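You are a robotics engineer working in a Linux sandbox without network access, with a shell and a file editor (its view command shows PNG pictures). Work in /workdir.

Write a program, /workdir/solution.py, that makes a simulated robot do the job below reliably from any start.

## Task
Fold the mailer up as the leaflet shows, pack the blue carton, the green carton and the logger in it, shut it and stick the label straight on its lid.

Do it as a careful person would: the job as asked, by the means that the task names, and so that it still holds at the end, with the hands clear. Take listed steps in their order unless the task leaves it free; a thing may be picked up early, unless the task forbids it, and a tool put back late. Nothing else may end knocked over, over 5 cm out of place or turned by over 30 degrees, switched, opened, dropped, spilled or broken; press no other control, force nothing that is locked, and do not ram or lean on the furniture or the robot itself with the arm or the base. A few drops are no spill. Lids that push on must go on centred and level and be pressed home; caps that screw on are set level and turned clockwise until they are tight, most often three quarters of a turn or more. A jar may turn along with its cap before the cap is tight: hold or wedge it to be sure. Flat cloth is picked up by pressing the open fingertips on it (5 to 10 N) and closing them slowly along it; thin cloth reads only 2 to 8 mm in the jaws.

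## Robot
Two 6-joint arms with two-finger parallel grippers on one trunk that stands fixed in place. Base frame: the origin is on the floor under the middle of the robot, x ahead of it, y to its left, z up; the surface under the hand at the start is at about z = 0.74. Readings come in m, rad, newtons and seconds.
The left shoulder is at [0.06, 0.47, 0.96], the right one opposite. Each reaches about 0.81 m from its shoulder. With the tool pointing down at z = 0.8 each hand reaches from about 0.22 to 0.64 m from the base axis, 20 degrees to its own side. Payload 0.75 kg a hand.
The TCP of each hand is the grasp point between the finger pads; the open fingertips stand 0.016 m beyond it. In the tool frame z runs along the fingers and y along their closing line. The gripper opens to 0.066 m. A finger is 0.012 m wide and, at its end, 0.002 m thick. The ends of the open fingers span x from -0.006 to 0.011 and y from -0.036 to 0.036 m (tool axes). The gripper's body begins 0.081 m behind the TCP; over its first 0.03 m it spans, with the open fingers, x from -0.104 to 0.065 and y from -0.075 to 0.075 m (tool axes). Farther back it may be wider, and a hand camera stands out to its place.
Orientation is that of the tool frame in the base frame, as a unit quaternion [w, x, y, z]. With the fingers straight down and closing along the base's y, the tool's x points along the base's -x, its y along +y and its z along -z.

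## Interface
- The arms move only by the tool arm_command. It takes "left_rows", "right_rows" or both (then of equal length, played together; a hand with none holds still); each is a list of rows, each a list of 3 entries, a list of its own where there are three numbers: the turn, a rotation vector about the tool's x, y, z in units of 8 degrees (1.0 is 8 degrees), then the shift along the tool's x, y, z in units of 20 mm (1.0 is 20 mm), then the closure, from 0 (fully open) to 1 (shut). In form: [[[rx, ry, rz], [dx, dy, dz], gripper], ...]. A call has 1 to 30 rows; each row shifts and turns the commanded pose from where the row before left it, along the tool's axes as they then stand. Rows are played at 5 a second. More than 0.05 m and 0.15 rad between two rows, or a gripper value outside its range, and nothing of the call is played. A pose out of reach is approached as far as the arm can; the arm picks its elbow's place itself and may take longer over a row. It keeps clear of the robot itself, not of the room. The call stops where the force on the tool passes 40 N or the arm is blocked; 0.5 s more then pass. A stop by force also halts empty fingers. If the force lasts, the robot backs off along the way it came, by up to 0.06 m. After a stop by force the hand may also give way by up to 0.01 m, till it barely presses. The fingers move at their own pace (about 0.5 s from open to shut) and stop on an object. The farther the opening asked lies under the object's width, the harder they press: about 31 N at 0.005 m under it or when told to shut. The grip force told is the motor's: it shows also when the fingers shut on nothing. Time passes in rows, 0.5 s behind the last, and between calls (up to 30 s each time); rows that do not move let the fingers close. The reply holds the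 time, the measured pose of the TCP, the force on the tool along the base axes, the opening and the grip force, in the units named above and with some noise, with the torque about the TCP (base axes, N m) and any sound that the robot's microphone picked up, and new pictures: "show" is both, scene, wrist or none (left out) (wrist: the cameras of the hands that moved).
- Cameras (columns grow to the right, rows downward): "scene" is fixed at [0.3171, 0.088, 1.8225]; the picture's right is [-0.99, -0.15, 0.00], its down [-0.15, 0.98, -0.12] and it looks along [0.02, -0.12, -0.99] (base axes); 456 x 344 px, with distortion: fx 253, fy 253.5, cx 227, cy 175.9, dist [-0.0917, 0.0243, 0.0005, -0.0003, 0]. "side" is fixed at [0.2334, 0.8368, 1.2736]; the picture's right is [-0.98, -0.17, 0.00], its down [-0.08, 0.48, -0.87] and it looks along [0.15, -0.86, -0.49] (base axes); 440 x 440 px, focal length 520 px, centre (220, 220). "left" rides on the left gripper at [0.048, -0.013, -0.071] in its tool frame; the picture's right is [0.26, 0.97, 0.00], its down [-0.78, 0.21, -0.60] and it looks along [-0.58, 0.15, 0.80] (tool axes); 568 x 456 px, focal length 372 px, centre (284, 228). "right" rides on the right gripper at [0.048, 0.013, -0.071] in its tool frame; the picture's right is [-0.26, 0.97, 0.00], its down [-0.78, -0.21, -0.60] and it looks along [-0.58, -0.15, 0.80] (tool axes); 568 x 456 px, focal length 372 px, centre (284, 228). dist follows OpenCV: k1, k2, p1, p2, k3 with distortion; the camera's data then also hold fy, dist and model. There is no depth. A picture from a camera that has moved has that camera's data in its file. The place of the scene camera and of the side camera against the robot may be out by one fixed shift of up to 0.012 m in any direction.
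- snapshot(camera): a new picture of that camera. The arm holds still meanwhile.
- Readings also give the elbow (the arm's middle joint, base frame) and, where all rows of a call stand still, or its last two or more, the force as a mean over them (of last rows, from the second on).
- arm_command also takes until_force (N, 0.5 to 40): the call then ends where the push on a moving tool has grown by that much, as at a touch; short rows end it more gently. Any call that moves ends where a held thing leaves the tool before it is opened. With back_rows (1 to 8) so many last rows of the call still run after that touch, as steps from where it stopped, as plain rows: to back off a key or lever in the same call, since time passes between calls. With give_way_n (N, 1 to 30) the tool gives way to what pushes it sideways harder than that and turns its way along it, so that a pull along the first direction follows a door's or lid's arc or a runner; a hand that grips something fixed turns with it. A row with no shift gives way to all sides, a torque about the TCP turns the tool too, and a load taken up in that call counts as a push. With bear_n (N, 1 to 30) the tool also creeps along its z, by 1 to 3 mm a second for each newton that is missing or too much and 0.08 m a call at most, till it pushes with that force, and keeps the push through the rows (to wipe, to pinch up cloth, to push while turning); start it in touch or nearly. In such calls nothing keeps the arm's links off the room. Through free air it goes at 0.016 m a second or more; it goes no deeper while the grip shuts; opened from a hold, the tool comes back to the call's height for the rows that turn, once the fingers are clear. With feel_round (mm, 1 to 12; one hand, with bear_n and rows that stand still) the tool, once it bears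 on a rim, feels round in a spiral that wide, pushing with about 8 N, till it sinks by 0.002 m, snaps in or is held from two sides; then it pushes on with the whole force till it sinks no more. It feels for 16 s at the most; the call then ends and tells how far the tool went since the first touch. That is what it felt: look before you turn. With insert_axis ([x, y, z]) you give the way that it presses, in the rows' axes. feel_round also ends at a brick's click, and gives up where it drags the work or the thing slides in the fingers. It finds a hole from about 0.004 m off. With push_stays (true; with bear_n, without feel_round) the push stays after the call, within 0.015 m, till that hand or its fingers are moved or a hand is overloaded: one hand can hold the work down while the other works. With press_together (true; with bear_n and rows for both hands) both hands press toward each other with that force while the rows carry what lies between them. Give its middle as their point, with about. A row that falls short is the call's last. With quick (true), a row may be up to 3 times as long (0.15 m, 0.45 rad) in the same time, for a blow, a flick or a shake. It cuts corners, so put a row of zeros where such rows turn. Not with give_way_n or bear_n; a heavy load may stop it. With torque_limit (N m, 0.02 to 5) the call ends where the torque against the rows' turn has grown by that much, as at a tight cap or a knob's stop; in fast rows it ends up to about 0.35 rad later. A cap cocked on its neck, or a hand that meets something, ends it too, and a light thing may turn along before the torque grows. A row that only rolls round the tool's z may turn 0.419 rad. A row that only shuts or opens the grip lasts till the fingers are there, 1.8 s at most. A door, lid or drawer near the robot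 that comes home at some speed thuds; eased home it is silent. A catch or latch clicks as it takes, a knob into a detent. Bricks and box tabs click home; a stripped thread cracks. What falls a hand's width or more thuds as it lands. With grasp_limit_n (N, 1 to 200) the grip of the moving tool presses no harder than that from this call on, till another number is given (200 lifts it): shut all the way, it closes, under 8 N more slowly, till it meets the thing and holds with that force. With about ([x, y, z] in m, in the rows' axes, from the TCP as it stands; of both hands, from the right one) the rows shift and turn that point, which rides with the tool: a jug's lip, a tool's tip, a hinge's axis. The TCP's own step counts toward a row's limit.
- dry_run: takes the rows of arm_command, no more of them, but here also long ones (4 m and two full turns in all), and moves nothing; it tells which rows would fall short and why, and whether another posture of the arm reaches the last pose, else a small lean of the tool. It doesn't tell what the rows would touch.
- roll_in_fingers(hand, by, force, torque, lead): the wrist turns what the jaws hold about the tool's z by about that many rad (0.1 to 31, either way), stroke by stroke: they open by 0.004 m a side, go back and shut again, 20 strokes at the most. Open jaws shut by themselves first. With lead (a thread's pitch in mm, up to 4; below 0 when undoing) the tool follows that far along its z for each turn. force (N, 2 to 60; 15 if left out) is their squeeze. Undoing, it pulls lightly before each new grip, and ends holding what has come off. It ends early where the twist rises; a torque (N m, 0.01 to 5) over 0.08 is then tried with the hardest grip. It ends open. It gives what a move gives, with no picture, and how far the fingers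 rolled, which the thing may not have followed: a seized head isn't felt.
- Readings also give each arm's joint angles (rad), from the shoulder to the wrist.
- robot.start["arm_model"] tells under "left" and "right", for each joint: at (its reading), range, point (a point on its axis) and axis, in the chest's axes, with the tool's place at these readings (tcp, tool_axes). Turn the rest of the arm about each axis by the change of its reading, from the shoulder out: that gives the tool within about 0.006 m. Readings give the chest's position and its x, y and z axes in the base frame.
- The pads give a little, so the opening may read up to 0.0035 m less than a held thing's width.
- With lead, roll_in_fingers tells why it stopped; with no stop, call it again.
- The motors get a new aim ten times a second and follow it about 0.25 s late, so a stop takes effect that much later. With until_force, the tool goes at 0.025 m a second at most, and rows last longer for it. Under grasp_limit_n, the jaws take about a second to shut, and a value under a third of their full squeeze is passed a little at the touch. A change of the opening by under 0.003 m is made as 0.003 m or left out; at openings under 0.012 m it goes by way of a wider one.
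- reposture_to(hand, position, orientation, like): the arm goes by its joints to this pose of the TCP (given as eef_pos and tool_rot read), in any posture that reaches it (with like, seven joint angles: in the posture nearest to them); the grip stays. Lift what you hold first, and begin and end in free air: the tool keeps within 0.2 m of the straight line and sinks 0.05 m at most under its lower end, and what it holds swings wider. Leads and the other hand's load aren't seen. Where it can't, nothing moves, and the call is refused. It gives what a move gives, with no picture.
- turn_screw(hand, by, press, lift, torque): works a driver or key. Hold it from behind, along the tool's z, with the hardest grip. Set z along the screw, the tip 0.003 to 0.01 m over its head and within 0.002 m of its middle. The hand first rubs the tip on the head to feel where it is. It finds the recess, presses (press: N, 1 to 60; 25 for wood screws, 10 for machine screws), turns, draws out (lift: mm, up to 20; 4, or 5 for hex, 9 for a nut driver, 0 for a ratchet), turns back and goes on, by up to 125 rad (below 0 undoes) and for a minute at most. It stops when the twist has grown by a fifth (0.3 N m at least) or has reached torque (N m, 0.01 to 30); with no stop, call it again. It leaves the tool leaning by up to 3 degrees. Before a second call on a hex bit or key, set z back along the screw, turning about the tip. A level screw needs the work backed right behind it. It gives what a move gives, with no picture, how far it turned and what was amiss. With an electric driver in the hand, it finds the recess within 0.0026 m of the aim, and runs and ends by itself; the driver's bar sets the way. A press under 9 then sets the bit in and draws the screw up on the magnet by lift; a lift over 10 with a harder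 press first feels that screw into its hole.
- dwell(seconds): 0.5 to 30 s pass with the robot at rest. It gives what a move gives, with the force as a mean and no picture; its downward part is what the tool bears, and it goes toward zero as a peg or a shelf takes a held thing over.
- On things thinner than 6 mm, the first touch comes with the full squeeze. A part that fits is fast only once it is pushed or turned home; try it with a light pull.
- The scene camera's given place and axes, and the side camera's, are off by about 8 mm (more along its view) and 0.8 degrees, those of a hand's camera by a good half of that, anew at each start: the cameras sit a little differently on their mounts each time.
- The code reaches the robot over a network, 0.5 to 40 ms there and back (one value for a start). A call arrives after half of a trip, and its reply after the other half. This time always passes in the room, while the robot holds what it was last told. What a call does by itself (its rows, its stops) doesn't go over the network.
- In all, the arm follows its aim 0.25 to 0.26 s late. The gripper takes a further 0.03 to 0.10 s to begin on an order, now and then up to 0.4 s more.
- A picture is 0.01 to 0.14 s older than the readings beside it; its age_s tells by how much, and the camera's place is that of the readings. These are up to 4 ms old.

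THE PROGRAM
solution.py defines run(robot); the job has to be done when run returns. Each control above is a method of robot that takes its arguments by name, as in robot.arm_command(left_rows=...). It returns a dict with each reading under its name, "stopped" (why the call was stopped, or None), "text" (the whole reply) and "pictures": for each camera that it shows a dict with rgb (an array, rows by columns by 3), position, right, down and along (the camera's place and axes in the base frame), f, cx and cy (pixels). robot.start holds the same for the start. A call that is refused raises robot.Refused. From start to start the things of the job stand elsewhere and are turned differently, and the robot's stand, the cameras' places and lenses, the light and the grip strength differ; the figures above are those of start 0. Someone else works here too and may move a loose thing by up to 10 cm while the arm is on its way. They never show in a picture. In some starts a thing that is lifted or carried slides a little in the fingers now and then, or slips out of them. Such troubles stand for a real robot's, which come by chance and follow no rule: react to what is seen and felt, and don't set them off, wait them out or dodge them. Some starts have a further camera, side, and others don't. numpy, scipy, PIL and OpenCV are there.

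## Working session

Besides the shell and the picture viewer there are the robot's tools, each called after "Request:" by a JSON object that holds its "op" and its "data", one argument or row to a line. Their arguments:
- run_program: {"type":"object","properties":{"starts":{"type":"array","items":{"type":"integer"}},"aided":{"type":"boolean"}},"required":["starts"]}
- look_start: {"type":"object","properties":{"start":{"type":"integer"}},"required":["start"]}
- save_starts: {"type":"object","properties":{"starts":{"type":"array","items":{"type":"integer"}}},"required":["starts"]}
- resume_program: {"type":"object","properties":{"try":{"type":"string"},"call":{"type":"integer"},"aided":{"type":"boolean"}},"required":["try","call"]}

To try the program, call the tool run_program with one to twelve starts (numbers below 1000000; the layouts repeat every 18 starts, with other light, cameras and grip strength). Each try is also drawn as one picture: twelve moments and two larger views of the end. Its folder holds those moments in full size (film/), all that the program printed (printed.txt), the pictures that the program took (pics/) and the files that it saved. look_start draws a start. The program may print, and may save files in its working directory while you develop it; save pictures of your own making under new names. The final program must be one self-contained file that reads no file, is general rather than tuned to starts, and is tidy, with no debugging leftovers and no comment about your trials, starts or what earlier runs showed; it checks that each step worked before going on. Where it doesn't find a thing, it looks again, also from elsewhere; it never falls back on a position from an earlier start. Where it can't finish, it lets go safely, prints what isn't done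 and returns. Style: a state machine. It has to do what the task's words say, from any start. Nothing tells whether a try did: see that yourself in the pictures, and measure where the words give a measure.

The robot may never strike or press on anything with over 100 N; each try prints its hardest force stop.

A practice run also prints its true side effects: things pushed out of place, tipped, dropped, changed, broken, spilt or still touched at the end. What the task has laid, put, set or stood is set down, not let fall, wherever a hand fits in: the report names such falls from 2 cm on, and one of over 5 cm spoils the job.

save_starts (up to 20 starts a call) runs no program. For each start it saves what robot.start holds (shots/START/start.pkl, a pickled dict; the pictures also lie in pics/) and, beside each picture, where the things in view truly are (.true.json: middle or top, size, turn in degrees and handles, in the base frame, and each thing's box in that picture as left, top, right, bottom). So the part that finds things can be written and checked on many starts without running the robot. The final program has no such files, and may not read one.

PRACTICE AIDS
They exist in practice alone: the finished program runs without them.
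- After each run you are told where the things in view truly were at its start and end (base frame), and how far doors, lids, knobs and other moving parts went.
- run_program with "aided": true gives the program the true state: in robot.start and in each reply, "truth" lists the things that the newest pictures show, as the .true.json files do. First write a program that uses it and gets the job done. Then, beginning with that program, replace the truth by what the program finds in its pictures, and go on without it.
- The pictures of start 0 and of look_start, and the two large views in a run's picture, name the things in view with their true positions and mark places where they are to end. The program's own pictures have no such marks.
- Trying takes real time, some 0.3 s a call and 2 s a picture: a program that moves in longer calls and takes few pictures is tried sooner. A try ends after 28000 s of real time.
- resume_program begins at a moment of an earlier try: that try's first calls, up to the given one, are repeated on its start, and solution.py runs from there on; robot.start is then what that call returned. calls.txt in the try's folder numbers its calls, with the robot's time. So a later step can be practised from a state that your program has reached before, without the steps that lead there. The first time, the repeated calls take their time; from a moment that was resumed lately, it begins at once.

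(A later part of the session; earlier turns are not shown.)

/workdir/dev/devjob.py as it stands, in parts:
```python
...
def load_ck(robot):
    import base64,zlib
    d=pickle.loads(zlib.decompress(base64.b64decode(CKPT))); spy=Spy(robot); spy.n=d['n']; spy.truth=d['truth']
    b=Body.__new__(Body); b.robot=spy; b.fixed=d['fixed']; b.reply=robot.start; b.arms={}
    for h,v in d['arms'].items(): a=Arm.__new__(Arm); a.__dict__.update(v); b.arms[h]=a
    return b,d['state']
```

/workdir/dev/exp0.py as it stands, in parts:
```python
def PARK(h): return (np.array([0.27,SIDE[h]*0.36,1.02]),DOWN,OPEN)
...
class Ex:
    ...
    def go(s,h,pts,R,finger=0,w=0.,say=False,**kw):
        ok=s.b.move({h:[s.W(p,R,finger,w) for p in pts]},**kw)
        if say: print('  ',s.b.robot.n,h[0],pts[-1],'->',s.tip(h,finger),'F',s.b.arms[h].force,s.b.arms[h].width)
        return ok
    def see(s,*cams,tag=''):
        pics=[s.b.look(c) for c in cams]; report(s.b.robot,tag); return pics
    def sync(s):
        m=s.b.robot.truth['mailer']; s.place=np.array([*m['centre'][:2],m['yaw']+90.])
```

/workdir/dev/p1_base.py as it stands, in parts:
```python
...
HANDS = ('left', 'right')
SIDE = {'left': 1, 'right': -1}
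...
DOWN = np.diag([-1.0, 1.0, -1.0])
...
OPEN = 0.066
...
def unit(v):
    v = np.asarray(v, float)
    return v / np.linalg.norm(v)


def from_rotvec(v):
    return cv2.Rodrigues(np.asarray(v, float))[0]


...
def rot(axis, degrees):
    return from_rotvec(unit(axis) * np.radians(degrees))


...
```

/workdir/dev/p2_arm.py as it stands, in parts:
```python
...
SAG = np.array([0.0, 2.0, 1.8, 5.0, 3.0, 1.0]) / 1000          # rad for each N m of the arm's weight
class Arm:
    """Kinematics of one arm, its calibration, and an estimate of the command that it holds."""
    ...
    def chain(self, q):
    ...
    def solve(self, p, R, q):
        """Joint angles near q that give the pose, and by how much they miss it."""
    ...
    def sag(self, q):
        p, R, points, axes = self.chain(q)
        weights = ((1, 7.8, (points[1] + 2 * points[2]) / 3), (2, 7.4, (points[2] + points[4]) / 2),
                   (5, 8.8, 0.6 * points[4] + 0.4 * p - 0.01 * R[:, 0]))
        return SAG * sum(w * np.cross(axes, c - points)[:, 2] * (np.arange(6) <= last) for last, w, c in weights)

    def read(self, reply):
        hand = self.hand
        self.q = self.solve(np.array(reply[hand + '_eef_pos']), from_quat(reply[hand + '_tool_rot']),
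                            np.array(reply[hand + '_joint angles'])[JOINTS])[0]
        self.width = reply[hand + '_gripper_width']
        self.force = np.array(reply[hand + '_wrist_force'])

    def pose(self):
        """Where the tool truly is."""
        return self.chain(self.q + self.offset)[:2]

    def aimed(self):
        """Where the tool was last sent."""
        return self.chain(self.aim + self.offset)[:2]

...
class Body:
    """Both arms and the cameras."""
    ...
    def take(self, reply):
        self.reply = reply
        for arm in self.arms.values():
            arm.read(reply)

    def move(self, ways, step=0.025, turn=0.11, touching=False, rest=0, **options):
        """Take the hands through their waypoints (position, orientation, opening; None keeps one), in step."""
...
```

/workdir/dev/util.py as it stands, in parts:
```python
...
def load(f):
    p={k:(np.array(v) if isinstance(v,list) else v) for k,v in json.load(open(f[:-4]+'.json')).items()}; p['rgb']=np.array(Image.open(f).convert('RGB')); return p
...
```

```bash
cd /workdir; cat dev/devjob.py dev/exp0.py dev/e6.py ck.sh mkx.sh mk.sh dev/mont.py
```

```text
import pickle, time
np.set_printoptions(linewidth=200,suppress=True,precision=1)
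class Spy:
    """dev: records truth and pictures"""
    def __init__(s,robot): s.rb=robot; s.start=robot.start; s.Refused=robot.Refused; s.n=0; s.truth={}; s.fresh=set(); s.note(robot.start)
    def note(s,r):
        for t in r.get('truth') or []: s.truth[t['name']]=t; s.fresh.add(t['name'])
        if 'text' in r:
            for l in r['text'].split('\n'):
                if ': [' not in l and not l.startswith(('time_s','left_gr','right_gr','left_hand','taken')) and l.strip() and 'picture' not in l: print('   >',s.n,l[:200])
        return r
    def __getattr__(s,k):
        f=getattr(s.rb,k)
        def g(**kw):
            s.n+=1; return s.note(f(**kw))
        return g
def short(n): return n.replace('mailer ','').replace('right ','R').replace('left ','L').replace(' wall','').replace('wall ','').replace('lid wing','wing').replace('front ear','fear').replace('back ear','bear').replace(' flap','')
def report(spy,tag=''):
    m=spy.truth.get('mailer')
    if m: print(f'[{spy.n}]',tag,' '.join(f"{short(k)}={v['now']:.0f}" for k,v in sorted(spy.truth.items()) if 'now' in v and k in spy.fresh and abs(v['now'])>0.5),'|',m['centre'],m['yaw']+90,'tilt',m['tilt'])
    spy.fresh=set()
BASE_CALL=0; CKPT=None
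def save_ck(b,state,tag=''):
    n=b.robot.n
    pickle.dump(dict(n=n,arms={h:a.__dict__ for h,a in b.arms.items()},fixed=b.fixed,state=state,truth=b.robot.truth),open(f'ck_{n}.pkl','wb')); print('CK',n,tag)
def load_ck(robot):
    import base64,zlib
    d=pickle.loads(zlib.decompress(base64.b64decode(CKPT))); spy=Spy(robot); spy.n=d['n']; spy.truth=d['truth']
    b=Body.__new__(Body); b.robot=spy; b.fixed=d['fixed']; b.reply=robot.start; b.arms={}
    for h,v in d['arms'].items(): a=Arm.__new__(Arm); a.__dict__.update(v); b.arms[h]=a
    return b,d['state']
def PARK(h): return (np.array([0.27,SIDE[h]*0.36,1.02]),DOWN,OPEN)
def view_pose(arm,target,dist,lean,pitch,roll):
    s=SIDE[arm.hand]; R=rot(X,-s*lean)@rot(Y,pitch)@DOWN@rot(Z,-s*roll)
    look=R@arm.mount[0]@unit([0,-0.2,1])
    return target-look*dist-R@arm.mount[1],R,OPEN
def survey(b):
    b.move({h:[(b.arms[h].pose()[0]*[1,1,0]+[0,0,1.02],None,None),PARK(h)] for h in HANDS})
    pics=[b.look(n) for n in b.fixed]
    place,share=find_flat_blank(pics[0]); print('coarse',place*[1000,1000,1],share)
    for h in HANDS:
        s=SIDE[h]; M=rot(Z,place[2]); c=np.array([*place[:2],TABLE])
        for u,v,dist,lean,pitch,roll in ((60,90,0.30,0,0,0),(30,110,0.24,10,20,35),(70,60,0.27,35,-10,-30),(40,60,0.25,45,25,0),(20,100,0.22,20,10,-60)):
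            t=c+M@mm(u,s*v,0)
            for k in range(10):
                W=view_pose(b.arms[h],t+[0,s*0.02*k,0],dist,lean,pitch,roll); q,miss=b.arms[h].solve(W[0],W[1],b.arms[h].q)
                if miss<1e-3 and q[2]>0.7: break
            b.move({h:[W]}); pics.append(b.look(h))
        b.move({h:[PARK(h)]})
    t=time.time(); place=calibrate(b,pics,place); print('place',place*[1000,1000,1],time.time()-t)
    for h in HANDS: print(h,np.degrees(b.arms[h].offset),b.arms[h].mount[1]*1000)
    return place,pics

class Ex:
    def __init__(s,b,place): s.b=b; s.place=np.array(place)
    @property
    def M(s): return rot(Z,s.place[2])
    def P(s,u,v,z): return np.array([*s.place[:2],TABLE])+s.M@mm(u,v,z)
    def W(s,pt,R,finger=0,w=0.):
        R=s.M@R; return s.P(*pt)-R@[0.0023,finger*(w/2+0.001),0.016],R,w
    def tip(s,h,finger=0):
        a=s.b.arms[h]; p,R=a.pose(); return 1000*s.M.T@(p+R@[0.0023,finger*(a.width/2+0.001),0.016]-s.P(0,0,0))
    def go(s,h,pts,R,finger=0,w=0.,say=False,**kw):
        ok=s.b.move({h:[s.W(p,R,finger,w) for p in pts]},**kw)
        if say: print('  ',s.b.robot.n,h[0],pts[-1],'->',s.tip(h,finger),'F',s.b.arms[h].force,s.b.arms[h].width)
        return ok
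    def see(s,*cams,tag=''):
        pics=[s.b.look(c) for c in cams]; report(s.b.robot,tag); return pics
    def sync(s):
        m=s.b.robot.truth['mailer']; s.place=np.array([*m['centre'][:2],m['yaw']+90.])
def run(robot):
    spy=Spy(robot); b=Body(spy); place,pics=survey(b); e=Ex(b,place)
    save_ck(b,place)
    RL=rot(X,-15)@DOWN
    e.go('left',[(0,50,80),(0,50,12)],RL); e.go('left',[(0,50,-2)],RL,step=0.004,touching=True,say=True)
    save_ck(b,place,'held')
    R=rot(X,20)@DOWN; w=OPEN
    e.go('right',[(0,-216,120),(0,-216,10)],R,-1,w,say=True)
    e.go('right',[(0,-215,4)],R,-1,w,say=True,step=0.002)
    e.go('right',[(0,-215,-1)],R,-1,w,say=True,step=0.002,touching=True); e.see('right')
    for v,z in ((-208,0),(-202,0),(-201,3),(-200,6),(-199,10),(-195,15),(-185,20)):
        e.go('right',[(0,v,z)],R,-1,w,say=True,step=0.002,touching=True); e.see('right')
    e.see('side')
#!/bin/sh
# ck.sh runs/xxx N : embed checkpoint in solution.py
python3 -c "
import base64,zlib,sys
open('/workdir/solution.py','a').write('\nCKPT=%r\n'%base64.b64encode(zlib.compress(open('/workdir/$1/ck_$2.pkl','rb').read())).decode())"
#!/bin/sh
cd /workdir/dev; cat p1_base.py p2_arm.py p3_see.py devjob.py exp0.py "$@" > ../solution.py
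#!/bin/sh
cd /workdir/dev; cat "$@" > ../solution.py
import sys,glob,os
from PIL import Image,ImageDraw
def mont(files,out='/workdir/v/a.png',cols=3,scale=1.0,flip=True):
    ims=[]
    for f in files:
        im=Image.open(f).convert('RGB')
        if flip and ('left' in os.path.basename(f) or 'right' in os.path.basename(f)): im=im.rotate(180)
        w=int(568*scale); im=im.resize((w,int(im.height*w/im.width)),Image.LANCZOS) if im.width/im.height>1.1 else im.resize((int(456*scale),int(456*scale)),Image.LANCZOS)
        ImageDraw.Draw(im).text((3,3),os.path.basename(f)[:-4],fill=(255,255,0)); ims.append(im)
    w=max(i.width for i in ims);h=max(i.height for i in ims)
    W=Image.new('RGB',(w*cols,h*((len(ims)+cols-1)//cols)))
    for k,im in enumerate(ims): W.paste(im,((k%cols)*w,(k//cols)*h))
    W.save(out)
if __name__=='__main__':
    a=sys.argv[1:]; cols=int(a[0]); sc=float(a[1]); mont(a[2:],cols=cols,scale=sc)
```

View /workdir/start0/pics/000_scene.png

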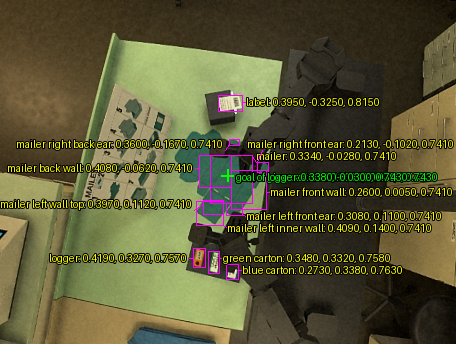

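View /workdir/start0/pics/000_side.png

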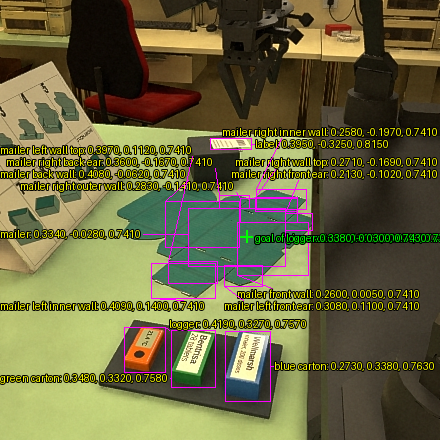

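```bash
cd /workdir; ls runs/008_start17 runs/008_start17/pics runs/008_start17/film; cat runs/008_start17/printed.txt; cat shots/17/pics/000_scene.true.json | head -c 5000
```

```text
runs/008_start17:
calls.txt
ck_25.pkl
ck_27.pkl
film
film.png
pics
printed.txt
solution.py

runs/008_start17/film:
00_0s.png
01_4s.png
02_12s.png
03_19s.png
04_25s.png
05_30s.png
06_36s.png
07_41s.png
08_46s.png
09_52s.png
10_57s.png
11_57s.png

runs/008_start17/pics:
000_left.json
000_left.png
000_right.json
000_right.png
000_scene.json
000_scene.png
000_side.json
000_side.png
002_scene.json
002_scene.png
003_side.json
003_side.png
005_left.json
005_left.png
007_left.json
007_left.png
010_left.json
010_left.png
012_left.json
012_left.png
014_left.json
014_left.png
018_right.json
018_right.png
021_right.json
021_right.png
023_right.json
023_right.png
026_right.json
026_right.png
028_right.json
028_right.png
038_right.json
038_right.png
040_right.json
040_right.png
042_right.json
042_right.png
045_right.json
045_right.png
047_right.json
047_right.png
049_right.json
049_right.png
051_right.json
051_right.png
054_right.json
054_right.png
055_side.json
055_side.png
coarse [332.  70.   0.] 0.9734345351043643
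place [340.   48.8  -0.3] 1.5467569828033447
left [ 2.2  0.5 -0.4 -4.5 -1.4  0.4] [ 47.7 -12.5 -64.9]
right [-1.1  0.6 -0.4  1.9  1.4  2.2] [ 39.3  15.1 -65.9]
CK 25 
   27 l (0, 50, -2) -> [ 0.9 49.   1. ] F [-4.9  4.7 10. ] 0.0
CK 27 held
   28 r (0, -216, 10) -> [  -0.4 -217.5    8.8] F [2.1 2.6 3. ] 0.066
   29 r (0, -215, 4) -> [   0.6 -215.3    2.6] F [-4.9 -4.3  3.4] 0.066
   30 r (0, -215, -1) -> [   0.7 -214.8   -1.1] F [2.1 1.1 5.3] 0.066
[31]   | [0.343, 0.045, 0.741] 0.0 tilt 0
   32 r (0, -208, 0) -> [   0.8 -213.9   -1.1] F [ -7.6 -11.2   6.2] 0.066
[33]   | [0.343, 0.045, 0.741] 0.0 tilt 0
   34 r (0, -202, 0) -> [   1.3 -213.4   -1.1] F [-10.4 -18.2  13.9] 0.066
[35]   | [0.343, 0.046, 0.741] 0.0 tilt 0
   36 r (0, -201, 3) -> [   3.2 -212.5   -0.4] F [-2.2 -7.7 -3.6] 0.066
[37]   | [0.344, 0.047, 0.741] 1.0 tilt 0
   38 r (0, -200, 6) -> [   3.3 -211.8    0.5] F [-1.3 -8.3 -5.9] 0.066
[39]  Router=1 | [0.345, 0.047, 0.741] 1.0 tilt 0
   40 r (0, -199, 10) -> [   3.6 -211.8    3.9] F [-1.4 -8.3 -7.2] 0.066
[41]  Router=2 Rtop=1 | [0.345, 0.047, 0.741] 1.0 tilt 0
   42 r (0, -195, 15) -> [   5.8 -209.8    9.1] F [-1.  -9.1 -5.9] 0.066
[43]  Rinner=2 Router=3 Rtop=2 | [0.346, 0.049, 0.741] 1.0 tilt 0
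   44 r (0, -185, 20) -> [   9.8 -202.7   15.8] F [ -6.3 -16.3   3.3] 0.066
[45]  Rinner=9 Rtop=9 | [0.348, 0.054, 0.741] 1.0 tilt 0
[46]  Rinner=9 Rtop=9 | [0.348, 0.054, 0.741] 1.0 tilt 0
{"time_s": 0.0, "things": [{"name": "mailer", "centre": [0.34, 0.048, 0.741], "size": [0.191, 0.108, 0.003], "yaw": -90.0, "tilt": 0, "foot_top_z": [0.74, 0.743], "box": [192, 198, 254, 232]}, {"name": "blue carton", "centre": [0.439, 0.474, 0.763], "size": [0.092, 0.044, 0.03], "yaw": -26.0, "tilt": 0, "foot_top_z": [0.748, 0.778], "box": [83, 176, 105, 197]}, {"name": "mailer inside", "top": [0.344, 0.048, 0.743], "size": [0.147, 0.081], "yaw": -90.0}, {"name": "green carton", "centre": [0.406, 0.407, 0.758], "size": [0.082, 0.04, 0.02], "yaw": -26.0, "tilt": 0, "foot_top_z": [0.748, 0.768], "box": [101, 179, 126, 205]}, {"name": "logger", "centre": [0.374, 0.342, 0.757], "size": [0.07, 0.036, 0.018], "yaw": -26.0, "tilt": 0, "foot_top_z": [0.748, 0.766], "box": [121, 189, 142, 212]}, {"name": "label", "centre": [0.359, -0.316, 0.815], "size": [0.06, 0.09, 0.0], "yaw": -83.0, "tilt": 0, "foot_top_z": [0.814, 0.816], "box": [331, 190, 357, 217]}, {"name": "mailer front wall", "centre": [0.258, 0.048, 0.741], "moves": "turns", "axis": [0.0, 1.0, 0.0], "pivot": [0.286, 0.048, 0.741], "now": -0.0, "shut_open": [90.0, 0.0], "box": [192, 231, 254, 250]}, {"name": "mailer right front ear", "centre": [0.26, -0.068, 0.741], "handles": [[0.264, -0.086, 0.741]], "moves": "turns", "axis": [-1.0, 0.0, 0.0], "pivot": [0.258, -0.044, 0.741], "now": -0.0, "shut_open": [90.0, 0.0], "box": [253, 233, 269, 250]}, {"name": "mailer right outer wall", "centre": [0.34, -0.075, 0.741], "moves": "turns", "axis": [-1.0, 0.0, 0.0], "pivot": [0.34, -0.047, 0.741], "now": -0.0, "shut_open": [90.0, 0.0], "box":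 [254, 199, 272, 233]}, {"name": "mailer right wall top", "centre": [0.34, -0.106, 0.741], "moves": "turns", "axis": [-1.0, 0.0, 0.0], "pivot": [0.34, -0.102, 0.741], "now": 0.0, "shut_open": [90.0, 0.0], "box": [271, 217, 274, 232]}, {"name": "mailer back wall", "centre": [0.421, 0.049, 0.741], "moves": "turns", "axis": [0.0, -1.0, 0.0], "pivot": [0.394, 0.049, 0.741], "now": -0.0, "shut_open": [90.0, 0.0], "box": [195, 182, 233, 199]}, {"name": "mailer right inner wall", "centre": [0.34, -0.136, 0.741], "handles": [[0.34, -0.155, 0.741]], "moves": "turns", "axis": [-1.0, 0.0, 0.0], "pivot": [0.34, -0.109, 0.741], "now": 0.0, "shut_open": [90.0, 0.0], "box": [273, 209, 291, 232]}, {"name": "mailer right back ear", "centre": [0.42, -0.067, 0.741], "handles": [[0.416, -0.086, 0.741]], "moves": "turns", "axis": [-1.0, 0.0, 0.0], "pivot": [0.422, -0.044, 0.741], "now": 0.0, "shut_open": [90.0, 0.0]}, {"name": "mailer left front ear", "centre": [0.259, 0.164, 0.741], "handles": [[0.263, 0.183, 0.741]], "moves": "turns", "axis": [1.0, 0.0, 0.0], "pivot": [0.257, 0.141, 0.741], "now": -0.0, "shut_open": [90.0, 0.0], "box": [177, 232, 193, 248]}, {"name": "mailer left outer wall", "centre": [0.339, 0.172, 0.741], "moves": "turns", "axis": [1.0, 0.0, 0.0], "pivot": [0.339, 0.144, 0.741], "now": -0.0, "shut_open": [90.0, 0.0], "box": [174, 198, 195, 232]}, {"name": "mailer left wall top", "centre": [0.339, 0.203, 0.741], "moves": "turns", "axis": [1.0, 0.0, 0.0], "pivot": [0.339, 0.199, 0.741], "now": 0.0, "shut_open": [90.0, 0.0], "box": [173, 199, 178, 230]}]}
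```

```bash
cd /workdir; cat > dev/e7.py <<'E'
def run(robot):
    b,place=load_ck(robot); e=Ex(b,place); e.see('scene'); e.sync()
    R=rot(X,20)@DOWN; w=OPEN; u=77
    def arc(a,r): return (u,-92.4-r*np.cos(np.radians(a)),1.4+r*np.sin(np.radians(a)))
    e.go('right',[(u,-148,120),(u,-148,10)],R,-1,w,say=True)
    e.go('right',[(u,-147,0)],R,-1,w,say=True,step=0.002,touching=True)
    e.go('right',[(u,-138,0.5)],R,-1,w,say=True,step=0.002,touching=True); e.see('right')
    e.go('right',[arc(a,46) for a in (5,10,15)],R,-1,w,say=True,step=0.002,touching=True); e.see('right')
    e.go('right',[arc(a,46) for a in (20,25,30)],R,-1,w,say=True,step=0.002,touching=True); e.see('right')
    e.go('right',[arc(a,46) for a in (35,40,45)],R,-1,w,say=True,step=0.002,touching=True); e.see('right','side')
    e.go('right',[(u,-150,35)],R,-1,w,say=True); e.see('right')
    for a in (60,90,110,130,150):
        e.go('right',[(u,-150,6),arc(10,35)]+[arc(k,35) for k in range(20,a+1,10)],R,-1,w,say=True,step=0.006); e.see('right',tag=f'at {a}')
        e.go('right',[arc(k,35) for k in range(a,19,-10)]+[(u,-150,20)],R,-1,w,step=0.01); e.see('right',tag='free')
    e.see('side')
E
./mkx.sh e7.py; ./ck.sh runs/008_start17 27; head -40 runs/008_start17/calls.txt | tail -16
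```

```text
25 35.9 s arm_command
26 41.2 s arm_command
27 42.6 s arm_command
28 46.3 s arm_command
29 47.6 s arm_command
30 48.5 s arm_command
31 48.5 s snapshot
32 49.9 s arm_command
33 49.9 s snapshot
34 51.0 s arm_command
35 51.0 s snapshot
36 52.0 s arm_command
37 52.0 s snapshot
38 53.0 s arm_command
39 53.0 s snapshot
40 53.9 s arm_command
```

Request:
{"op": "resume_program", "data": {
  "try": "runs/008_start17",
  "call": 27,
  "aided": true
}}

```text
start 17: the program ran to its end; ended at 92 s after 35 calls; force stops 0; side effects: wj mailer is still touched; picture: runs/009_start17/film.png
truly, at the start (base frame, m): mailer middle [0.34, 0.048, 0.741], turned -90.0 degrees; blue carton middle [0.439, 0.474, 0.763], turned -26.0 degrees; mailer inside top [0.344, 0.048, 0.743], turned -90.0 degrees; green carton middle [0.406, 0.407, 0.758], turned -26.0 degrees; logger middle [0.374, 0.342, 0.757], turned -26.0 degrees; label middle [0.359, -0.316, 0.815], turned -83.0 degrees; mailer front wall middle [0.258, 0.048, 0.741], turned to -0.0 degrees (shut 90.0, open 0.0); mailer right front ear middle [0.26, -0.068, 0.741], turned to -0.0 degrees (shut 90.0, open 0.0); mailer right outer wall middle [0.34, -0.075, 0.741], turned to -0.0 degrees (shut 90.0, open 0.0); mailer right wall top middle [0.34, -0.106, 0.741], turned to 0.0 degrees (shut 90.0, open 0.0); mailer back wall middle [0.421, 0.049, 0.741], turned to -0.0 degrees (shut 90.0, open 0.0); mailer right inner wall middle [0.34, -0.136, 0.741], turned to 0.0 degrees (shut 90.0, open 0.0); mailer right back ear middle [0.42, -0.067, 0.741], turned to 0.0 degrees (shut 90.0, open 0.0); mailer left front ear middle [0.259, 0.164, 0.741], turned to -0.0 degrees (shut 90.0,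 open 0.0); mailer left outer wall middle [0.339, 0.172, 0.741], turned to -0.0 degrees (shut 90.0, open 0.0); mailer left wall top middle [0.339, 0.203, 0.741], turned to 0.0 degrees (shut 90.0, open 0.0)
truly, at the end (base frame, m): mailer middle [0.344, 0.044, 0.741], turned -89.0 degrees; blue carton middle [0.439, 0.474, 0.763], turned -26.0 degrees; mailer inside top [0.348, 0.044, 0.743], turned -89.0 degrees; green carton middle [0.406, 0.407, 0.758], turned -26.0 degrees; logger middle [0.374, 0.342, 0.757], turned -26.0 degrees; label middle [0.359, -0.316, 0.815], turned -83.0 degrees; mailer right back ear middle [0.426, -0.071, 0.742], turned to 1.2 degrees (shut 90.0, open 0.0); mailer left outer wall middle [0.343, 0.168, 0.741], turned to 0.0 degrees (shut 90.0, open 0.0); mailer right outer wall middle [0.346, -0.079, 0.741], turned to 0.0 degrees (shut 90.0, open 0.0); mailer right wall top middle [0.346, -0.11, 0.742], turned to 0.0 degrees (shut 90.0, open 0.0); mailer right lid wing middle [0.508, -0.058, 0.742], turned to 0.0 degrees (shut 90.0, open 0.0); mailer back wall middle [0.426, 0.045, 0.741], turned to 0.0 degrees (shut 90.0, open 0.0); mailer left wall top middle [0.342, 0.199, 0.742], turned to -0.0 degrees (shut 90.0, open 0.0); mailer front wall middle [0.263, 0.043, 0.742], turned to 0.1 degrees (shut 90.0, open 0.0); mailer left back ear middle [0.423, 0.161, 0.742], turned to 0.0 degrees (shut 90.0, open 0.0); mailer left front ear middle [0.263, 0.159, 0.742], turned to 0.0 degrees (shut 90.0, open 0.0)
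truly, parts that move: mailer front wall turns from 90 (shut) to 0 (open) degrees: -0 at the start, -0 to 0.1 on the way, 0.1 at the end; mailer right front ear turns from 90 (shut) to 0 (open) degrees: -0 at the start, -0 to -0 on the way, -0 at the end; mailer right outer wall turns from 90 (shut) to 0 (open) degrees: -0 at the start, -0 to -0 on the way, 0 at the end; mailer right wall top turns from 90 (shut) to 0 (open) degrees: 0 at the start, 0 to 0 on the way, 0 at the end; mailer back wall turns from 90 (shut) to 0 (open) degrees: -0 at the start, -0 to -0 on the way, 0 at the end; mailer right inner wall turns from 90 (shut) to 0 (open) degrees: 0 at the start, 0 to 0 on the way, 0 at the end; mailer right back ear turns from 90 (shut) to 0 (open) degrees: 0 at the start, 0 to 1.3 on the way, 1.2 at the end; mailer left front ear turns from 90 (shut) to 0 (open) degrees: -0 at the start, -0 to -0 on the way, 0 at the end
[28]   | [0.342, 0.046, 0.741] 0.0 tilt 0
   29 r (77, -148, 10) -> [  76.9 -148.5    9.2] F [2.6 1.4 3.4] 0.066
   30 r (77, -147, 0) -> [  76.8 -146.1   -1.9] F [-4.2 -4.1  2.8] 0.066
   31 r (77, -138, 0.5) -> [  78.6 -143.1   -1.8] F [-8.7 -9.1  3.5] 0.066
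[32]   | [0.343, 0.045, 0.741] 1.0 tilt 0
   33 r (77, np.float64(-136.83258800929715), np.float64(13.305676074715954)) -> [  76.5 -139.9    8.4] F [ 0.7 -0.6 -6.1] 0.066
[34]  Rbear=1 | [0.343, 0.045, 0.741] 1.0 tilt 0
   35 r (77, np.float64(-132.2371685740842), np.float64(24.399999999999995)) -> [  76.2 -135.5   19.4] F [ 0.3  0.  -6.7] 0.066
[36]  Rbear=1 | [0.344, 0.045, 0.741] 1.0 tilt 0
   37 r (77, np.float64(-124.9269119345812), np.float64(33.926911934581184)) -> [  76.9 -128.2   28.8] F [-0.7 -1.2 -5.2] 0.066
[39]  Rbear=1 | [0.344, 0.045, 0.741] 1.0 tilt 0
   40 r (77, -150, 35) -> [  79.  -152.2   31.7] F [ 9.6  7.7 -4.3] 0.066
[41]  Rbear=1 | [0.344, 0.045, 0.741] 1.0 tilt 0
   42 r (77, np.float64(-109.9), np.float64(31.71088913245535)) -> [  75.1 -111.    31.7] F [-6.2 -6.7  1.1] 0.066
[43] at 60 Rbear=1 | [0.344, 0.045, 0.741] 1.0 tilt 0
[45] free Rbear=1 | [0.344, 0.045, 0.741] 1.0 tilt 0
   46 r (77, np.float64(-92.4), np.float64(36.4)) -> [ 76.7 -93.5  39.3] F [ -8.7 -10.    1.1] 0.066
[47] at 90 Rbear=1 | [0.344, 0.045, 0.741] 1.0 tilt 0
[49] free Rbear=1 | [0.344, 0.045, 0.741] 1.0 tilt 0
   50 r (77, np.float64(-80.42929498360161), np.float64(34.28924172750679)) -> [ 77.2 -81.7  37.1] F [ -8.  -10.3   1.7] 0.066
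[51] at 110 Rbear=1 | [0.344, 0.044, 0.741] 1.0 tilt 0
[53] free Rbear=1 | [0.344, 0.044, 0.741] 1.0 tilt 0
   54 r (77, np.float64(-69.90243366097113), np.float64(28.211555509164228)) -> [ 76.7 -71.1  31.2] F [ -9.6 -10.7   1.9] 0.066
[55] at 130 Rbear=1 | [0.344, 0.044, 0.741] 1.0 tilt 0
[57] free Rbear=1 | [0.344, 0.044, 0.741] 1.0 tilt 0
   58 r (77, np.float64(-62.08911086754465), np.float64(18.899999999999995)) -> [ 77.9 -63.4  21.7] F [ -9.2 -10.3   1.9] 0.066
[59] at 150 Rbear=1 | [0.344, 0.044, 0.741] 1.0 tilt 0
[61] free Rbear=1 | [0.344, 0.044, 0.741] 1.0 tilt 0
[62]  Rbear=1 | [0.344, 0.044, 0.741] 1.0 tilt 0
```

```bash
cd /workdir; ls runs/009_start17/pics | grep png | head -30; python3 dev/mont.py 3 0.9 $(ls runs/009_start17/pics/*right.png | head -6)
```

```text
036_scene.png
041_right.png
043_right.png
046_right.png
048_right.png
049_side.png
051_right.png
054_right.png
056_right.png
059_right.png
061_right.png
064_right.png
066_right.png
069_right.png
071_right.png
074_right.png
076_right.png
077_side.png
```

View /workdir/v/a.png

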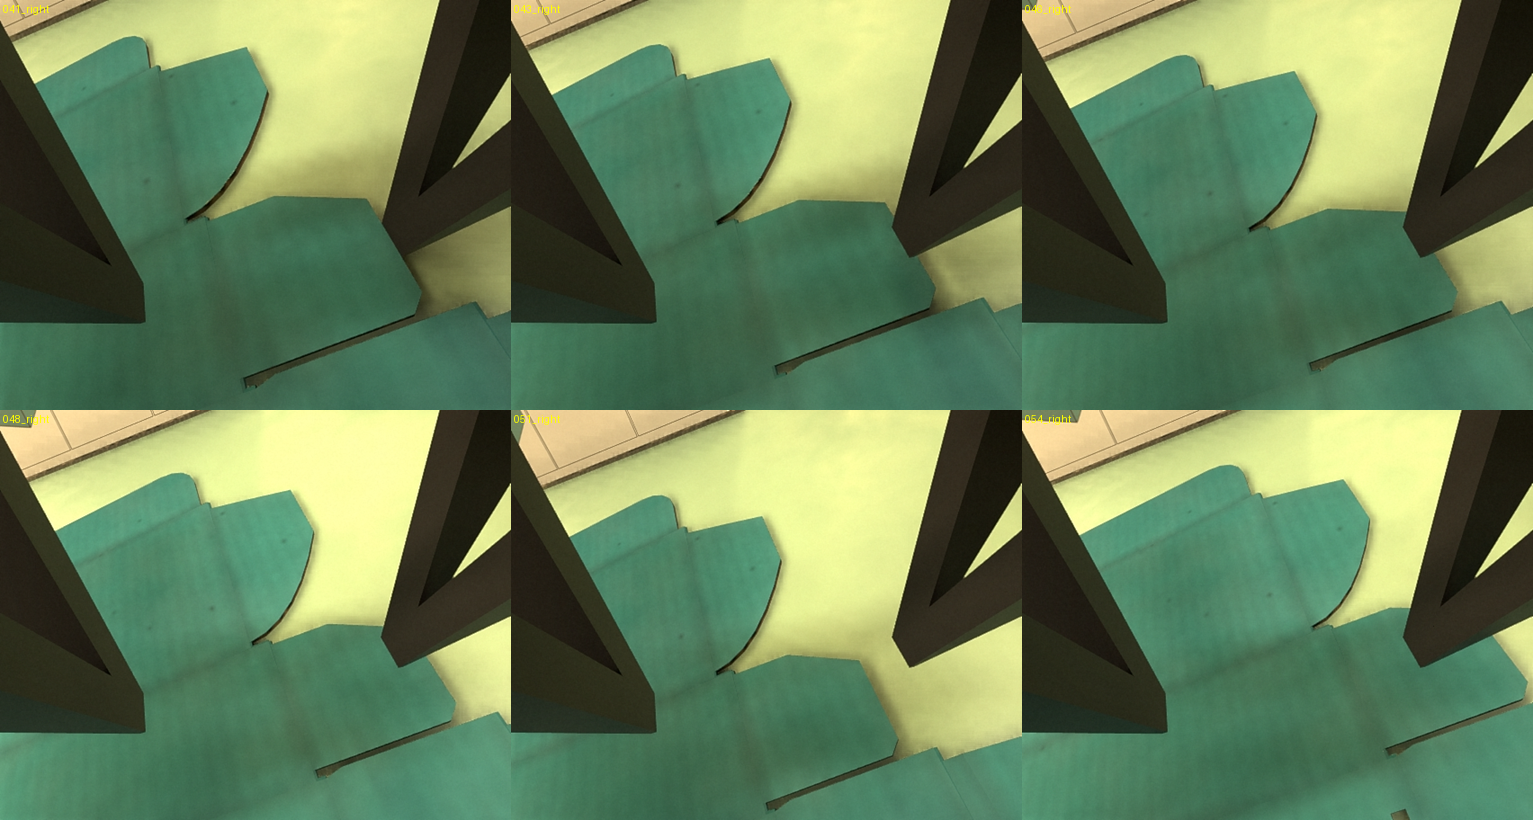

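```bash
cd /workdir; cat > dev/e8.py <<'E'
def run(robot):
    rng=np.random.default_rng(1); log=[]
    keep=lambda r:{k:v for k,v in r.items() if k not in('pictures','truth')}
    class L:
        start=robot.start
        def arm_command(s,**kw):
            r=robot.arm_command(**kw); log.append((kw,keep(r))); return r
    b=Body(L()); log.append((None,keep(robot.start)))
    b.move({h:[(b.arms[h].pose()[0]*[1,1,0]+[0,0,1.02],None,None),PARK(h)] for h in HANDS})
    for k in range(14):
        W={}
        for h in HANDS:
            s=SIDE[h]
            while True:
                p=np.array([rng.uniform(.28,.45),s*rng.uniform(0.1,0.22),rng.uniform(.88,.92)])
                R=rot(X,-s*rng.uniform(0,40))@rot(Y,rng.uniform(-20,20))@DOWN@rot(Z,rng.uniform(-60,60))
                q,m=b.arms[h].solve(p,R,b.arms[h].q)
                if m<1e-4 and q[2]>0.6: break
            W[h]=[(p,R,None)]
        b.move(W)
        for j in range(7):
            if j in (0,4):
                r=robot.dwell(seconds=1.0); log.append(({},keep(r))); b.take(r)
            d=unit(rng.normal(size=3))*rng.choice([0.003,0.008,0.015])
            b.move({h:[(b.arms[h].aimed()[0]+d,None,None)] for h in HANDS},step=rng.choice([0.002,0.005,0.02]),touching=True)
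    pickle.dump(log,open('log.pkl','wb')); print(len(log)); print(log[5][1]['text'])
E
./mkx.sh e8.py
```

```text
(no output)
```

Request:
{"op": "run_program", "data": {
  "starts": [17,4],
  "aided": true
}}

```text
start 17: the program ran to its end; ended at 200 s after 141 calls; force stops 0; side effects: none; picture: runs/010_start17/film.png
truly, at the start (base frame, m): mailer middle [0.34, 0.048, 0.741], turned -90.0 degrees; blue carton middle [0.439, 0.474, 0.763], turned -26.0 degrees; mailer inside top [0.344, 0.048, 0.743], turned -90.0 degrees; green carton middle [0.406, 0.407, 0.758], turned -26.0 degrees; logger middle [0.374, 0.342, 0.757], turned -26.0 degrees; label middle [0.359, -0.316, 0.815], turned -83.0 degrees; mailer front wall middle [0.258, 0.048, 0.741], turned to -0.0 degrees (shut 90.0, open 0.0); mailer right front ear middle [0.26, -0.068, 0.741], turned to -0.0 degrees (shut 90.0, open 0.0); mailer right outer wall middle [0.34, -0.075, 0.741], turned to -0.0 degrees (shut 90.0, open 0.0); mailer right wall top middle [0.34, -0.106, 0.741], turned to 0.0 degrees (shut 90.0, open 0.0); mailer back wall middle [0.421, 0.049, 0.741], turned to -0.0 degrees (shut 90.0, open 0.0); mailer right inner wall middle [0.34, -0.136, 0.741], turned to 0.0 degrees (shut 90.0, open 0.0); mailer right back ear middle [0.42, -0.067, 0.741], turned to 0.0 degrees (shut 90.0, open 0.0); mailer left front ear middle [0.259, 0.164, 0.741], turned to -0.0 degrees (shut 90.0, open 0.0); mailer left outer wall middle [0.339, 0.172, 0.741], turned to -0.0 degrees (shut 90.0, open 0.0); mailer left wall top middle [0.339, 0.203, 0.741], turned to 0.0 degrees (shut 90.0, open 0.0)
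truly, at the end (base frame, m): mailer middle [0.34, 0.048, 0.741], turned -90.0 degrees; blue carton middle [0.439, 0.474, 0.763], turned -26.0 degrees; mailer inside top [0.344, 0.048, 0.743], turned -90.0 degrees; green carton middle [0.406, 0.407, 0.758], turned -26.0 degrees; logger middle [0.374, 0.342, 0.757], turned -26.0 degrees; label middle [0.359, -0.316, 0.815], turned -83.0 degrees; mailer left outer wall middle [0.339, 0.172, 0.741], turned to -0.0 degrees (shut 90.0, open 0.0); mailer left back ear middle [0.419, 0.165, 0.741], turned to 0.0 degrees (shut 90.0, open 0.0); mailer left wall top middle [0.339, 0.203, 0.741], turned to 0.0 degrees (shut 90.0, open 0.0); mailer right back ear middle [0.42, -0.067, 0.741], turned to 0.0 degrees (shut 90.0, open 0.0); mailer right wall top middle [0.34, -0.106, 0.741], turned to 0.0 degrees (shut 90.0, open 0.0); mailer right inner wall middle [0.34, -0.136, 0.741], turned to 0.0 degrees (shut 90.0, open 0.0); mailer right outer wall middle [0.34, -0.075, 0.741], turned to -0.0 degrees (shut 90.0, open 0.0); mailer left inner wall middle [0.339, 0.233, 0.741], turned to 0.0 degrees (shut 90.0, open 0.0); mailer back wall middle [0.421, 0.049, 0.741], turned to -0.0 degrees (shut 90.0, open 0.0); mailer left front ear middle [0.259, 0.164, 0.741], turned to -0.0 degrees (shut 90.0, open 0.0)
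truly, parts that move: mailer front wall turns from 90 (shut) to 0 (open) degrees: -0 at the start, -0 to -0 on the way, -0 at the end; mailer right front ear turns from 90 (shut) to 0 (open) degrees: -0 at the start, -0 to -0 on the way, -0 at the end; mailer right outer wall turns from 90 (shut) to 0 (open) degrees: -0 at the start, -0 to -0 on the way, -0 at the end; mailer right wall top turns from 90 (shut) to 0 (open) degrees: 0 at the start, 0 to 0 on the way, 0 at the end; mailer back wall turns from 90 (shut) to 0 (open) degrees: -0 at the start, -0 to -0 on the way, -0 at the end; mailer right inner wall turns from 90 (shut) to 0 (open) degrees: 0 at the start, 0 to 0 on the way, 0 at the end; mailer right back ear turns from 90 (shut) to 0 (open) degrees: 0 at the start, 0 to 0 on the way, 0 at the end; mailer left front ear turns from 90 (shut) to 0 (open) degrees: -0 at the start, -0 to -0 on the way, -0 at the end
142
time_s: 10.9
left_eef_pos: [0.3651, 0.2132, 0.8729]
left_tool_rot: [0.035, -0.099, 0.94, -0.325]
left_wrist_force: [0.6, 1.0, 4.1]
left_moment: [-0.03, 0.2, -0.24]
left_gripper_width: 0.066
left_gripper_force: 0.0
left_joint angles: [0.454, 0.15, 0.0, 2.231, 1.07, 0.586, -0.208]
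left_elbow: [0.1529, 0.4239, 1.248]
right_eef_pos: [0.4178, -0.1517, 0.8916]
right_tool_rot: [-0.092, 0.039, 0.995, 0.007]
right_wrist_force: [1.9, 0.9, 3.8]
right_moment: [-0.16, 0.14, -0.01]
right_gripper_width: 0.066
right_gripper_force: 0.1
right_joint angles: [0.672, 0.593, 0.0, 1.272, 0.134, 1.408, 0.719]
right_elbow: [0.2301, -0.3351, 1.1752]
left joints allow a turn about the tool's z of: [2.793, -3.142]
right joints allow a turn about the tool's z of: [2.269, -3.665]
chest position: [0.0002, 0.0, 0.9601]
chest axes: [[1.0, 0.0, 0.0], [0.0, 1.0, 0.0], [0.0, 0.0, 1.0]]

start 4: the program ran to its end; ended at 196 s after 141 calls; force stops 0; side effects: none; picture: runs/010_start4/film.png
truly, at the start (base frame, m): mailer middle [0.324, -0.04, 0.741], turned -126.0 degrees; blue carton middle [0.389, 0.283, 0.763], turned -174.0 degrees; mailer inside top [0.328, -0.042, 0.743], turned -126.0 degrees; green carton middle [0.381, 0.357, 0.758], turned -174.0 degrees; logger middle [0.373, 0.429, 0.757], turned -174.0 degrees; label middle [0.337, -0.311, 0.815], turned -104.0 degrees; mailer front wall middle [0.258, 0.008, 0.741], turned to 0.0 degrees (shut 90.0, open 0.0); sample board middle [0.381, 0.357, 0.744], turned -174.0 degrees; mailer right outer wall middle [0.252, -0.14, 0.741], turned to -0.0 degrees (shut 90.0, open 0.0); mailer right front ear middle [0.192, -0.087, 0.741], turned to -0.0 degrees (shut 90.0, open 0.0); mailer back wall middle [0.391, -0.087, 0.741], turned to -0.0 degrees (shut 90.0, open 0.0); mailer right wall top middle [0.234, -0.165, 0.741], turned to 0.0 degrees (shut 90.0, open 0.0); mailer left front ear middle [0.327, 0.101, 0.741], turned to -0.0 degrees (shut 90.0, open 0.0); mailer left outer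 wall middle [0.396, 0.061, 0.741], turned to -0.0 degrees (shut 90.0, open 0.0); mailer right back ear middle [0.322, -0.181, 0.741], turned to 0.0 degrees (shut 90.0, open 0.0); mailer right inner wall middle [0.217, -0.19, 0.741], turned to 0.0 degrees (shut 90.0, open 0.0)
truly, at the end (base frame, m): mailer middle [0.324, -0.04, 0.741], turned -126.0 degrees; blue carton middle [0.389, 0.283, 0.763], turned -174.0 degrees; mailer inside top [0.328, -0.042, 0.743], turned -126.0 degrees; green carton middle [0.381, 0.357, 0.758], turned -174.0 degrees; logger middle [0.373, 0.429, 0.757], turned -174.0 degrees; label middle [0.337, -0.311, 0.815], turned -104.0 degrees; mailer back wall middle [0.391, -0.087, 0.741], turned to -0.0 degrees (shut 90.0, open 0.0); mailer lid middle [0.456, -0.134, 0.741], turned to -0.0 degrees (shut 90.0, open 0.0); mailer left front ear middle [0.327, 0.101, 0.741], turned to -0.0 degrees (shut 90.0, open 0.0); mailer left inner wall middle [0.432, 0.11, 0.741], turned to 0.0 degrees (shut 90.0, open 0.0); mailer left wall top middle [0.414, 0.086, 0.741], turned to 0.0 degrees (shut 90.0, open 0.0); mailer right back ear middle [0.322, -0.181, 0.741], turned to 0.0 degrees (shut 90.0, open 0.0); mailer left outer wall middle [0.396, 0.061, 0.741], turned to -0.0 degrees (shut 90.0, open 0.0); mailer right lid wing middle [0.395, -0.219, 0.741], turned to 0.0 degrees (shut 90.0, open 0.0); mailer tuck flap middle [0.518, -0.178, 0.741], turned to -0.0 degrees (shut 90.0, open 0.0); mailer left lid wing middle [0.517, -0.049, 0.741], turned to 0.0 degrees (shut 90.0, open 0.0)
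truly, parts that move: mailer front wall turns from 90 (shut) to 0 (open) degrees: 0 at the start, 0 to 0 on the way, 0 at the end; mailer right outer wall turns from 90 (shut) to 0 (open) degrees: -0 at the start, -0 to -0 on the way, -0 at the end; mailer right front ear turns from 90 (shut) to 0 (open) degrees: -0 at the start, -0 to -0 on the way, -0 at the end; mailer back wall turns from 90 (shut) to 0 (open) degrees: -0 at the start, -0 to -0 on the way, -0 at the end; mailer right wall top turns from 90 (shut) to 0 (open) degrees: 0 at the start, 0 to 0 on the way, 0 at the end; mailer left front ear turns from 90 (shut) to 0 (open) degrees: -0 at the start, -0 to -0 on the way, -0 at the end; mailer left outer wall turns from 90 (shut) to 0 (open) degrees: -0 at the start, -0 to -0 on the way, -0 at the end; mailer right back ear turns from 90 (shut) to 0 (open) degrees: 0 at the start, 0 to 0 on the way, 0 at the end
142
time_s: 10.5
left_eef_pos: [0.3638, 0.2124, 0.8739]
left_tool_rot: [0.031, -0.101, 0.94, -0.326]
left_wrist_force: [-0.2, 0.8, 4.2]
left_moment: [-0.04, 0.19, -0.2]
left_gripper_width: 0.066
left_gripper_force: 0.0
left_joint angles: [0.454, 0.15, 0.0, 2.229, 1.068, 0.595, -0.197]
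left_elbow: [0.1529, 0.425, 1.2479]
right_eef_pos: [0.4181, -0.1533, 0.8873]
right_tool_rot: [-0.091, 0.041, 0.995, 0.003]
right_wrist_force: [2.7, 1.7, 2.3]
right_moment: [-0.16, 0.1, 0.05]
right_gripper_width: 0.066
right_gripper_force: 0.1
right_joint angles: [0.672, 0.599, 0.0, 1.279, 0.126, 1.401, 0.724]
right_elbow: [0.2309, -0.334, 1.1741]
left joints allow a turn about the tool's z of: [2.793, -3.142]
right joints allow a turn about the tool's z of: [2.269, -3.665]
chest position: [0.0, 0.0001, 0.96]
chest axes: [[1.0, 0.0, 0.0], [0.0, 1.0, 0.0], [0.0, 0.0, 1.0]]
```

```bash
cd /workdir; cat > dev/t12.py <<'E'
import pickle,sys
exec(open('/workdir/dev/p1_base.py').read()+open('/workdir/dev/p2_arm.py').read())
np.set_printoptions(linewidth=200,suppress=True,precision=2)
def data(run,h):
    log=pickle.load(open(f'/workdir/runs/{run}/log.pkl','rb')); a=Arm(log[0][1],h)
    T=[];Q=[];TAU=[];kind=[]; p=np.zeros(3);R=np.eye(3); JT=[]
    for kw,r in log:
        for row in (kw or {}).get(h+'_rows',[]):
            p=p+R@np.array(row[1])*0.02; R=R@from_rotvec(np.array(row[0])*np.radians(8))
        a.read(r); p0,R0,pts,ax=a.chain(a.q); J=np.vstack([np.cross(ax,p0-pts).T,ax.T])
        T.append((p,R));Q.append(a.q);TAU.append(-J.T@np.r_[r[h+'_wrist_force'],r[h+'_moment']]);kind.append(len((kw or {}).get(h+'_rows',[])))
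    return a,T,np.array(Q),np.array(TAU),np.array(kind)
def cmd(a,T,Q,x):
    p0,R0=a.chain(Q[0]+x)[:2]
    return np.array([a.solve(p0+R0@p,R0@R,q)[0] for (p,R),q in zip(T,Q)])
if __name__=='__main__':
  for run in ('010_start17','010_start4'):
    for h in HANDS:
        a,T,Q,TAU,kind=data(run,h); G=np.array([a.sag(q)/np.where(SAG>0,SAG,1) for q in Q])
        def fit(x,show=False):
            E=(cmd(a,T,Q,x)-Q)*1000; res=[]
            for j in range(6):
                A=np.c_[TAU[:,j],G[:,j]][1:]; c=np.linalg.lstsq(A,E[1:,j],rcond=None)[0]; r=E[1:,j]-A@c; res.append(r)
                if show: print(j,'c',c,'sd',r.std().round(2),'Esd',E[:,j].std().round(2),'tau +',np.percentile(TAU[:,j],[5,20,80,95]))
            return np.concatenate(res)
        x=least_squares(fit,np.zeros(6),max_nfev=5,diff_step=None).x; print(run,h,x*1000); fit(x,True)
        d=np.where(kind==0)[0][1:]; print('creep',(np.abs(Q[d]-Q[d-1])*1000).mean(0),(np.abs(Q[d]-Q[d-1])*1000).max(0))
        np.savez(f'/workdir/v/{run}_{h}.npz',C=cmd(a,T,Q,x),Q=Q,TAU=TAU,G=G,kind=kind)
E
python3 dev/t12.py
```

```text
010_start17 left [ -0.3   -2.05 -10.99  -2.68  -4.06   2.15]
0 c [1.85 0.  ] sd 3.02 Esd 3.17 tau + [-0.89 -0.45  0.41  0.84]
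1 c [5.25 1.29] sd 10.51 Esd 11.55 tau + [-2.14 -0.73  0.12  1.42]
2 c [3.27 3.72] sd 3.89 Esd 8.1 tau + [-2.95 -2.48  2.25  2.93]
3 c [-5.36 20.13] sd 5.49 Esd 6.01 tau + [-0.25 -0.14  0.21  0.44]
4 c [-1.45 13.18] sd 4.89 Esd 5.18 tau + [-1.69 -1.24  1.35  1.87]
5 c [-9.24  4.71] sd 6.41 Esd 6.41 tau + [-0.07 -0.05  0.05  0.08]
creep [0.6  1.09 1.84 2.48 1.74 2.61] [ 3.35  3.08  5.66  9.83  6.04 11.09]
010_start17 right [-0.47 -8.37 -3.32  2.4  -2.07 -1.08]
0 c [0.25 0.  ] sd 2.61 Esd 2.6 tau + [-1.22 -0.51  0.77  1.55]
1 c [5.18 0.61] sd 11.52 Esd 12.3 tau + [-1.75 -0.72  0.11  1.36]
2 c [2.76 1.75] sd 3.97 Esd 8.1 tau + [-3.23 -2.77  2.77  3.26]
3 c [1.1  5.77] sd 4.03 Esd 4.07 tau + [-0.43 -0.23  0.24  0.47]
4 c [-0.04  6.84] sd 4.59 Esd 4.65 tau + [-2.12 -1.6   2.04  2.53]
5 c [-1.53 69.5 ] sd 4.53 Esd 4.4 tau + [-0.05 -0.03  0.05  0.08]
creep [0.43 0.76 1.72 0.82 1.44 0.95] [1.32 2.61 4.87 3.01 4.27 4.34]
010_start4 left [ 1.03 -4.07 -8.35 -2.18  1.29  1.49]
0 c [0.63 0.  ] sd 2.72 Esd 2.73 tau + [-0.89 -0.52  0.37  0.81]
1 c [6.28 0.98] sd 10.39 Esd 11.76 tau + [-1.99 -0.79  0.18  1.47]
2 c [3.17 2.79] sd 3.68 Esd 8.08 tau + [-2.95 -2.54  2.26  2.96]
3 c [-5.26 -0.1 ] sd 5.18 Esd 5.29 tau + [-0.34 -0.15  0.23  0.42]
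4 c [-1.05  1.33] sd 5.25 Esd 5.4 tau + [-1.7  -1.3   1.41  2.  ]
5 c [-2.12 -3.88] sd 6.11 Esd 6.11 tau + [-0.07 -0.05  0.05  0.07]
creep [0.62 0.85 1.55 1.51 1.55 1.78] [ 3.24  2.58  3.76  9.19  4.81 11.26]
010_start4 right [ -0.04 -14.92   7.7   -0.02  -5.34  -1.69]
0 c [0.39 0.  ] sd 2.92 Esd 2.93 tau + [-1.14 -0.45  0.63  1.42]
1 c [8.54 0.94] sd 11.68 Esd 13.59 tau + [-1.93 -0.79  0.1   1.15]
2 c [2.99 1.34] sd 3.42 Esd 7.72 tau + [-2.95 -2.43  2.56  3.02]
3 c [-0.09  2.12] sd 4.31 Esd 4.31 tau + [-0.33 -0.19  0.2   0.35]
4 c [-0.58  4.17] sd 4.26 Esd 4.43 tau + [-1.95 -1.45  2.02  2.51]
5 c [-12.35  43.99] sd 5.54 Esd 5.54 tau + [-0.07 -0.03  0.05  0.08]
creep [0.51 1.23 1.78 1.64 1.69 2.42] [ 2.37  3.29  4.84 10.97 10.41 16.27]
```

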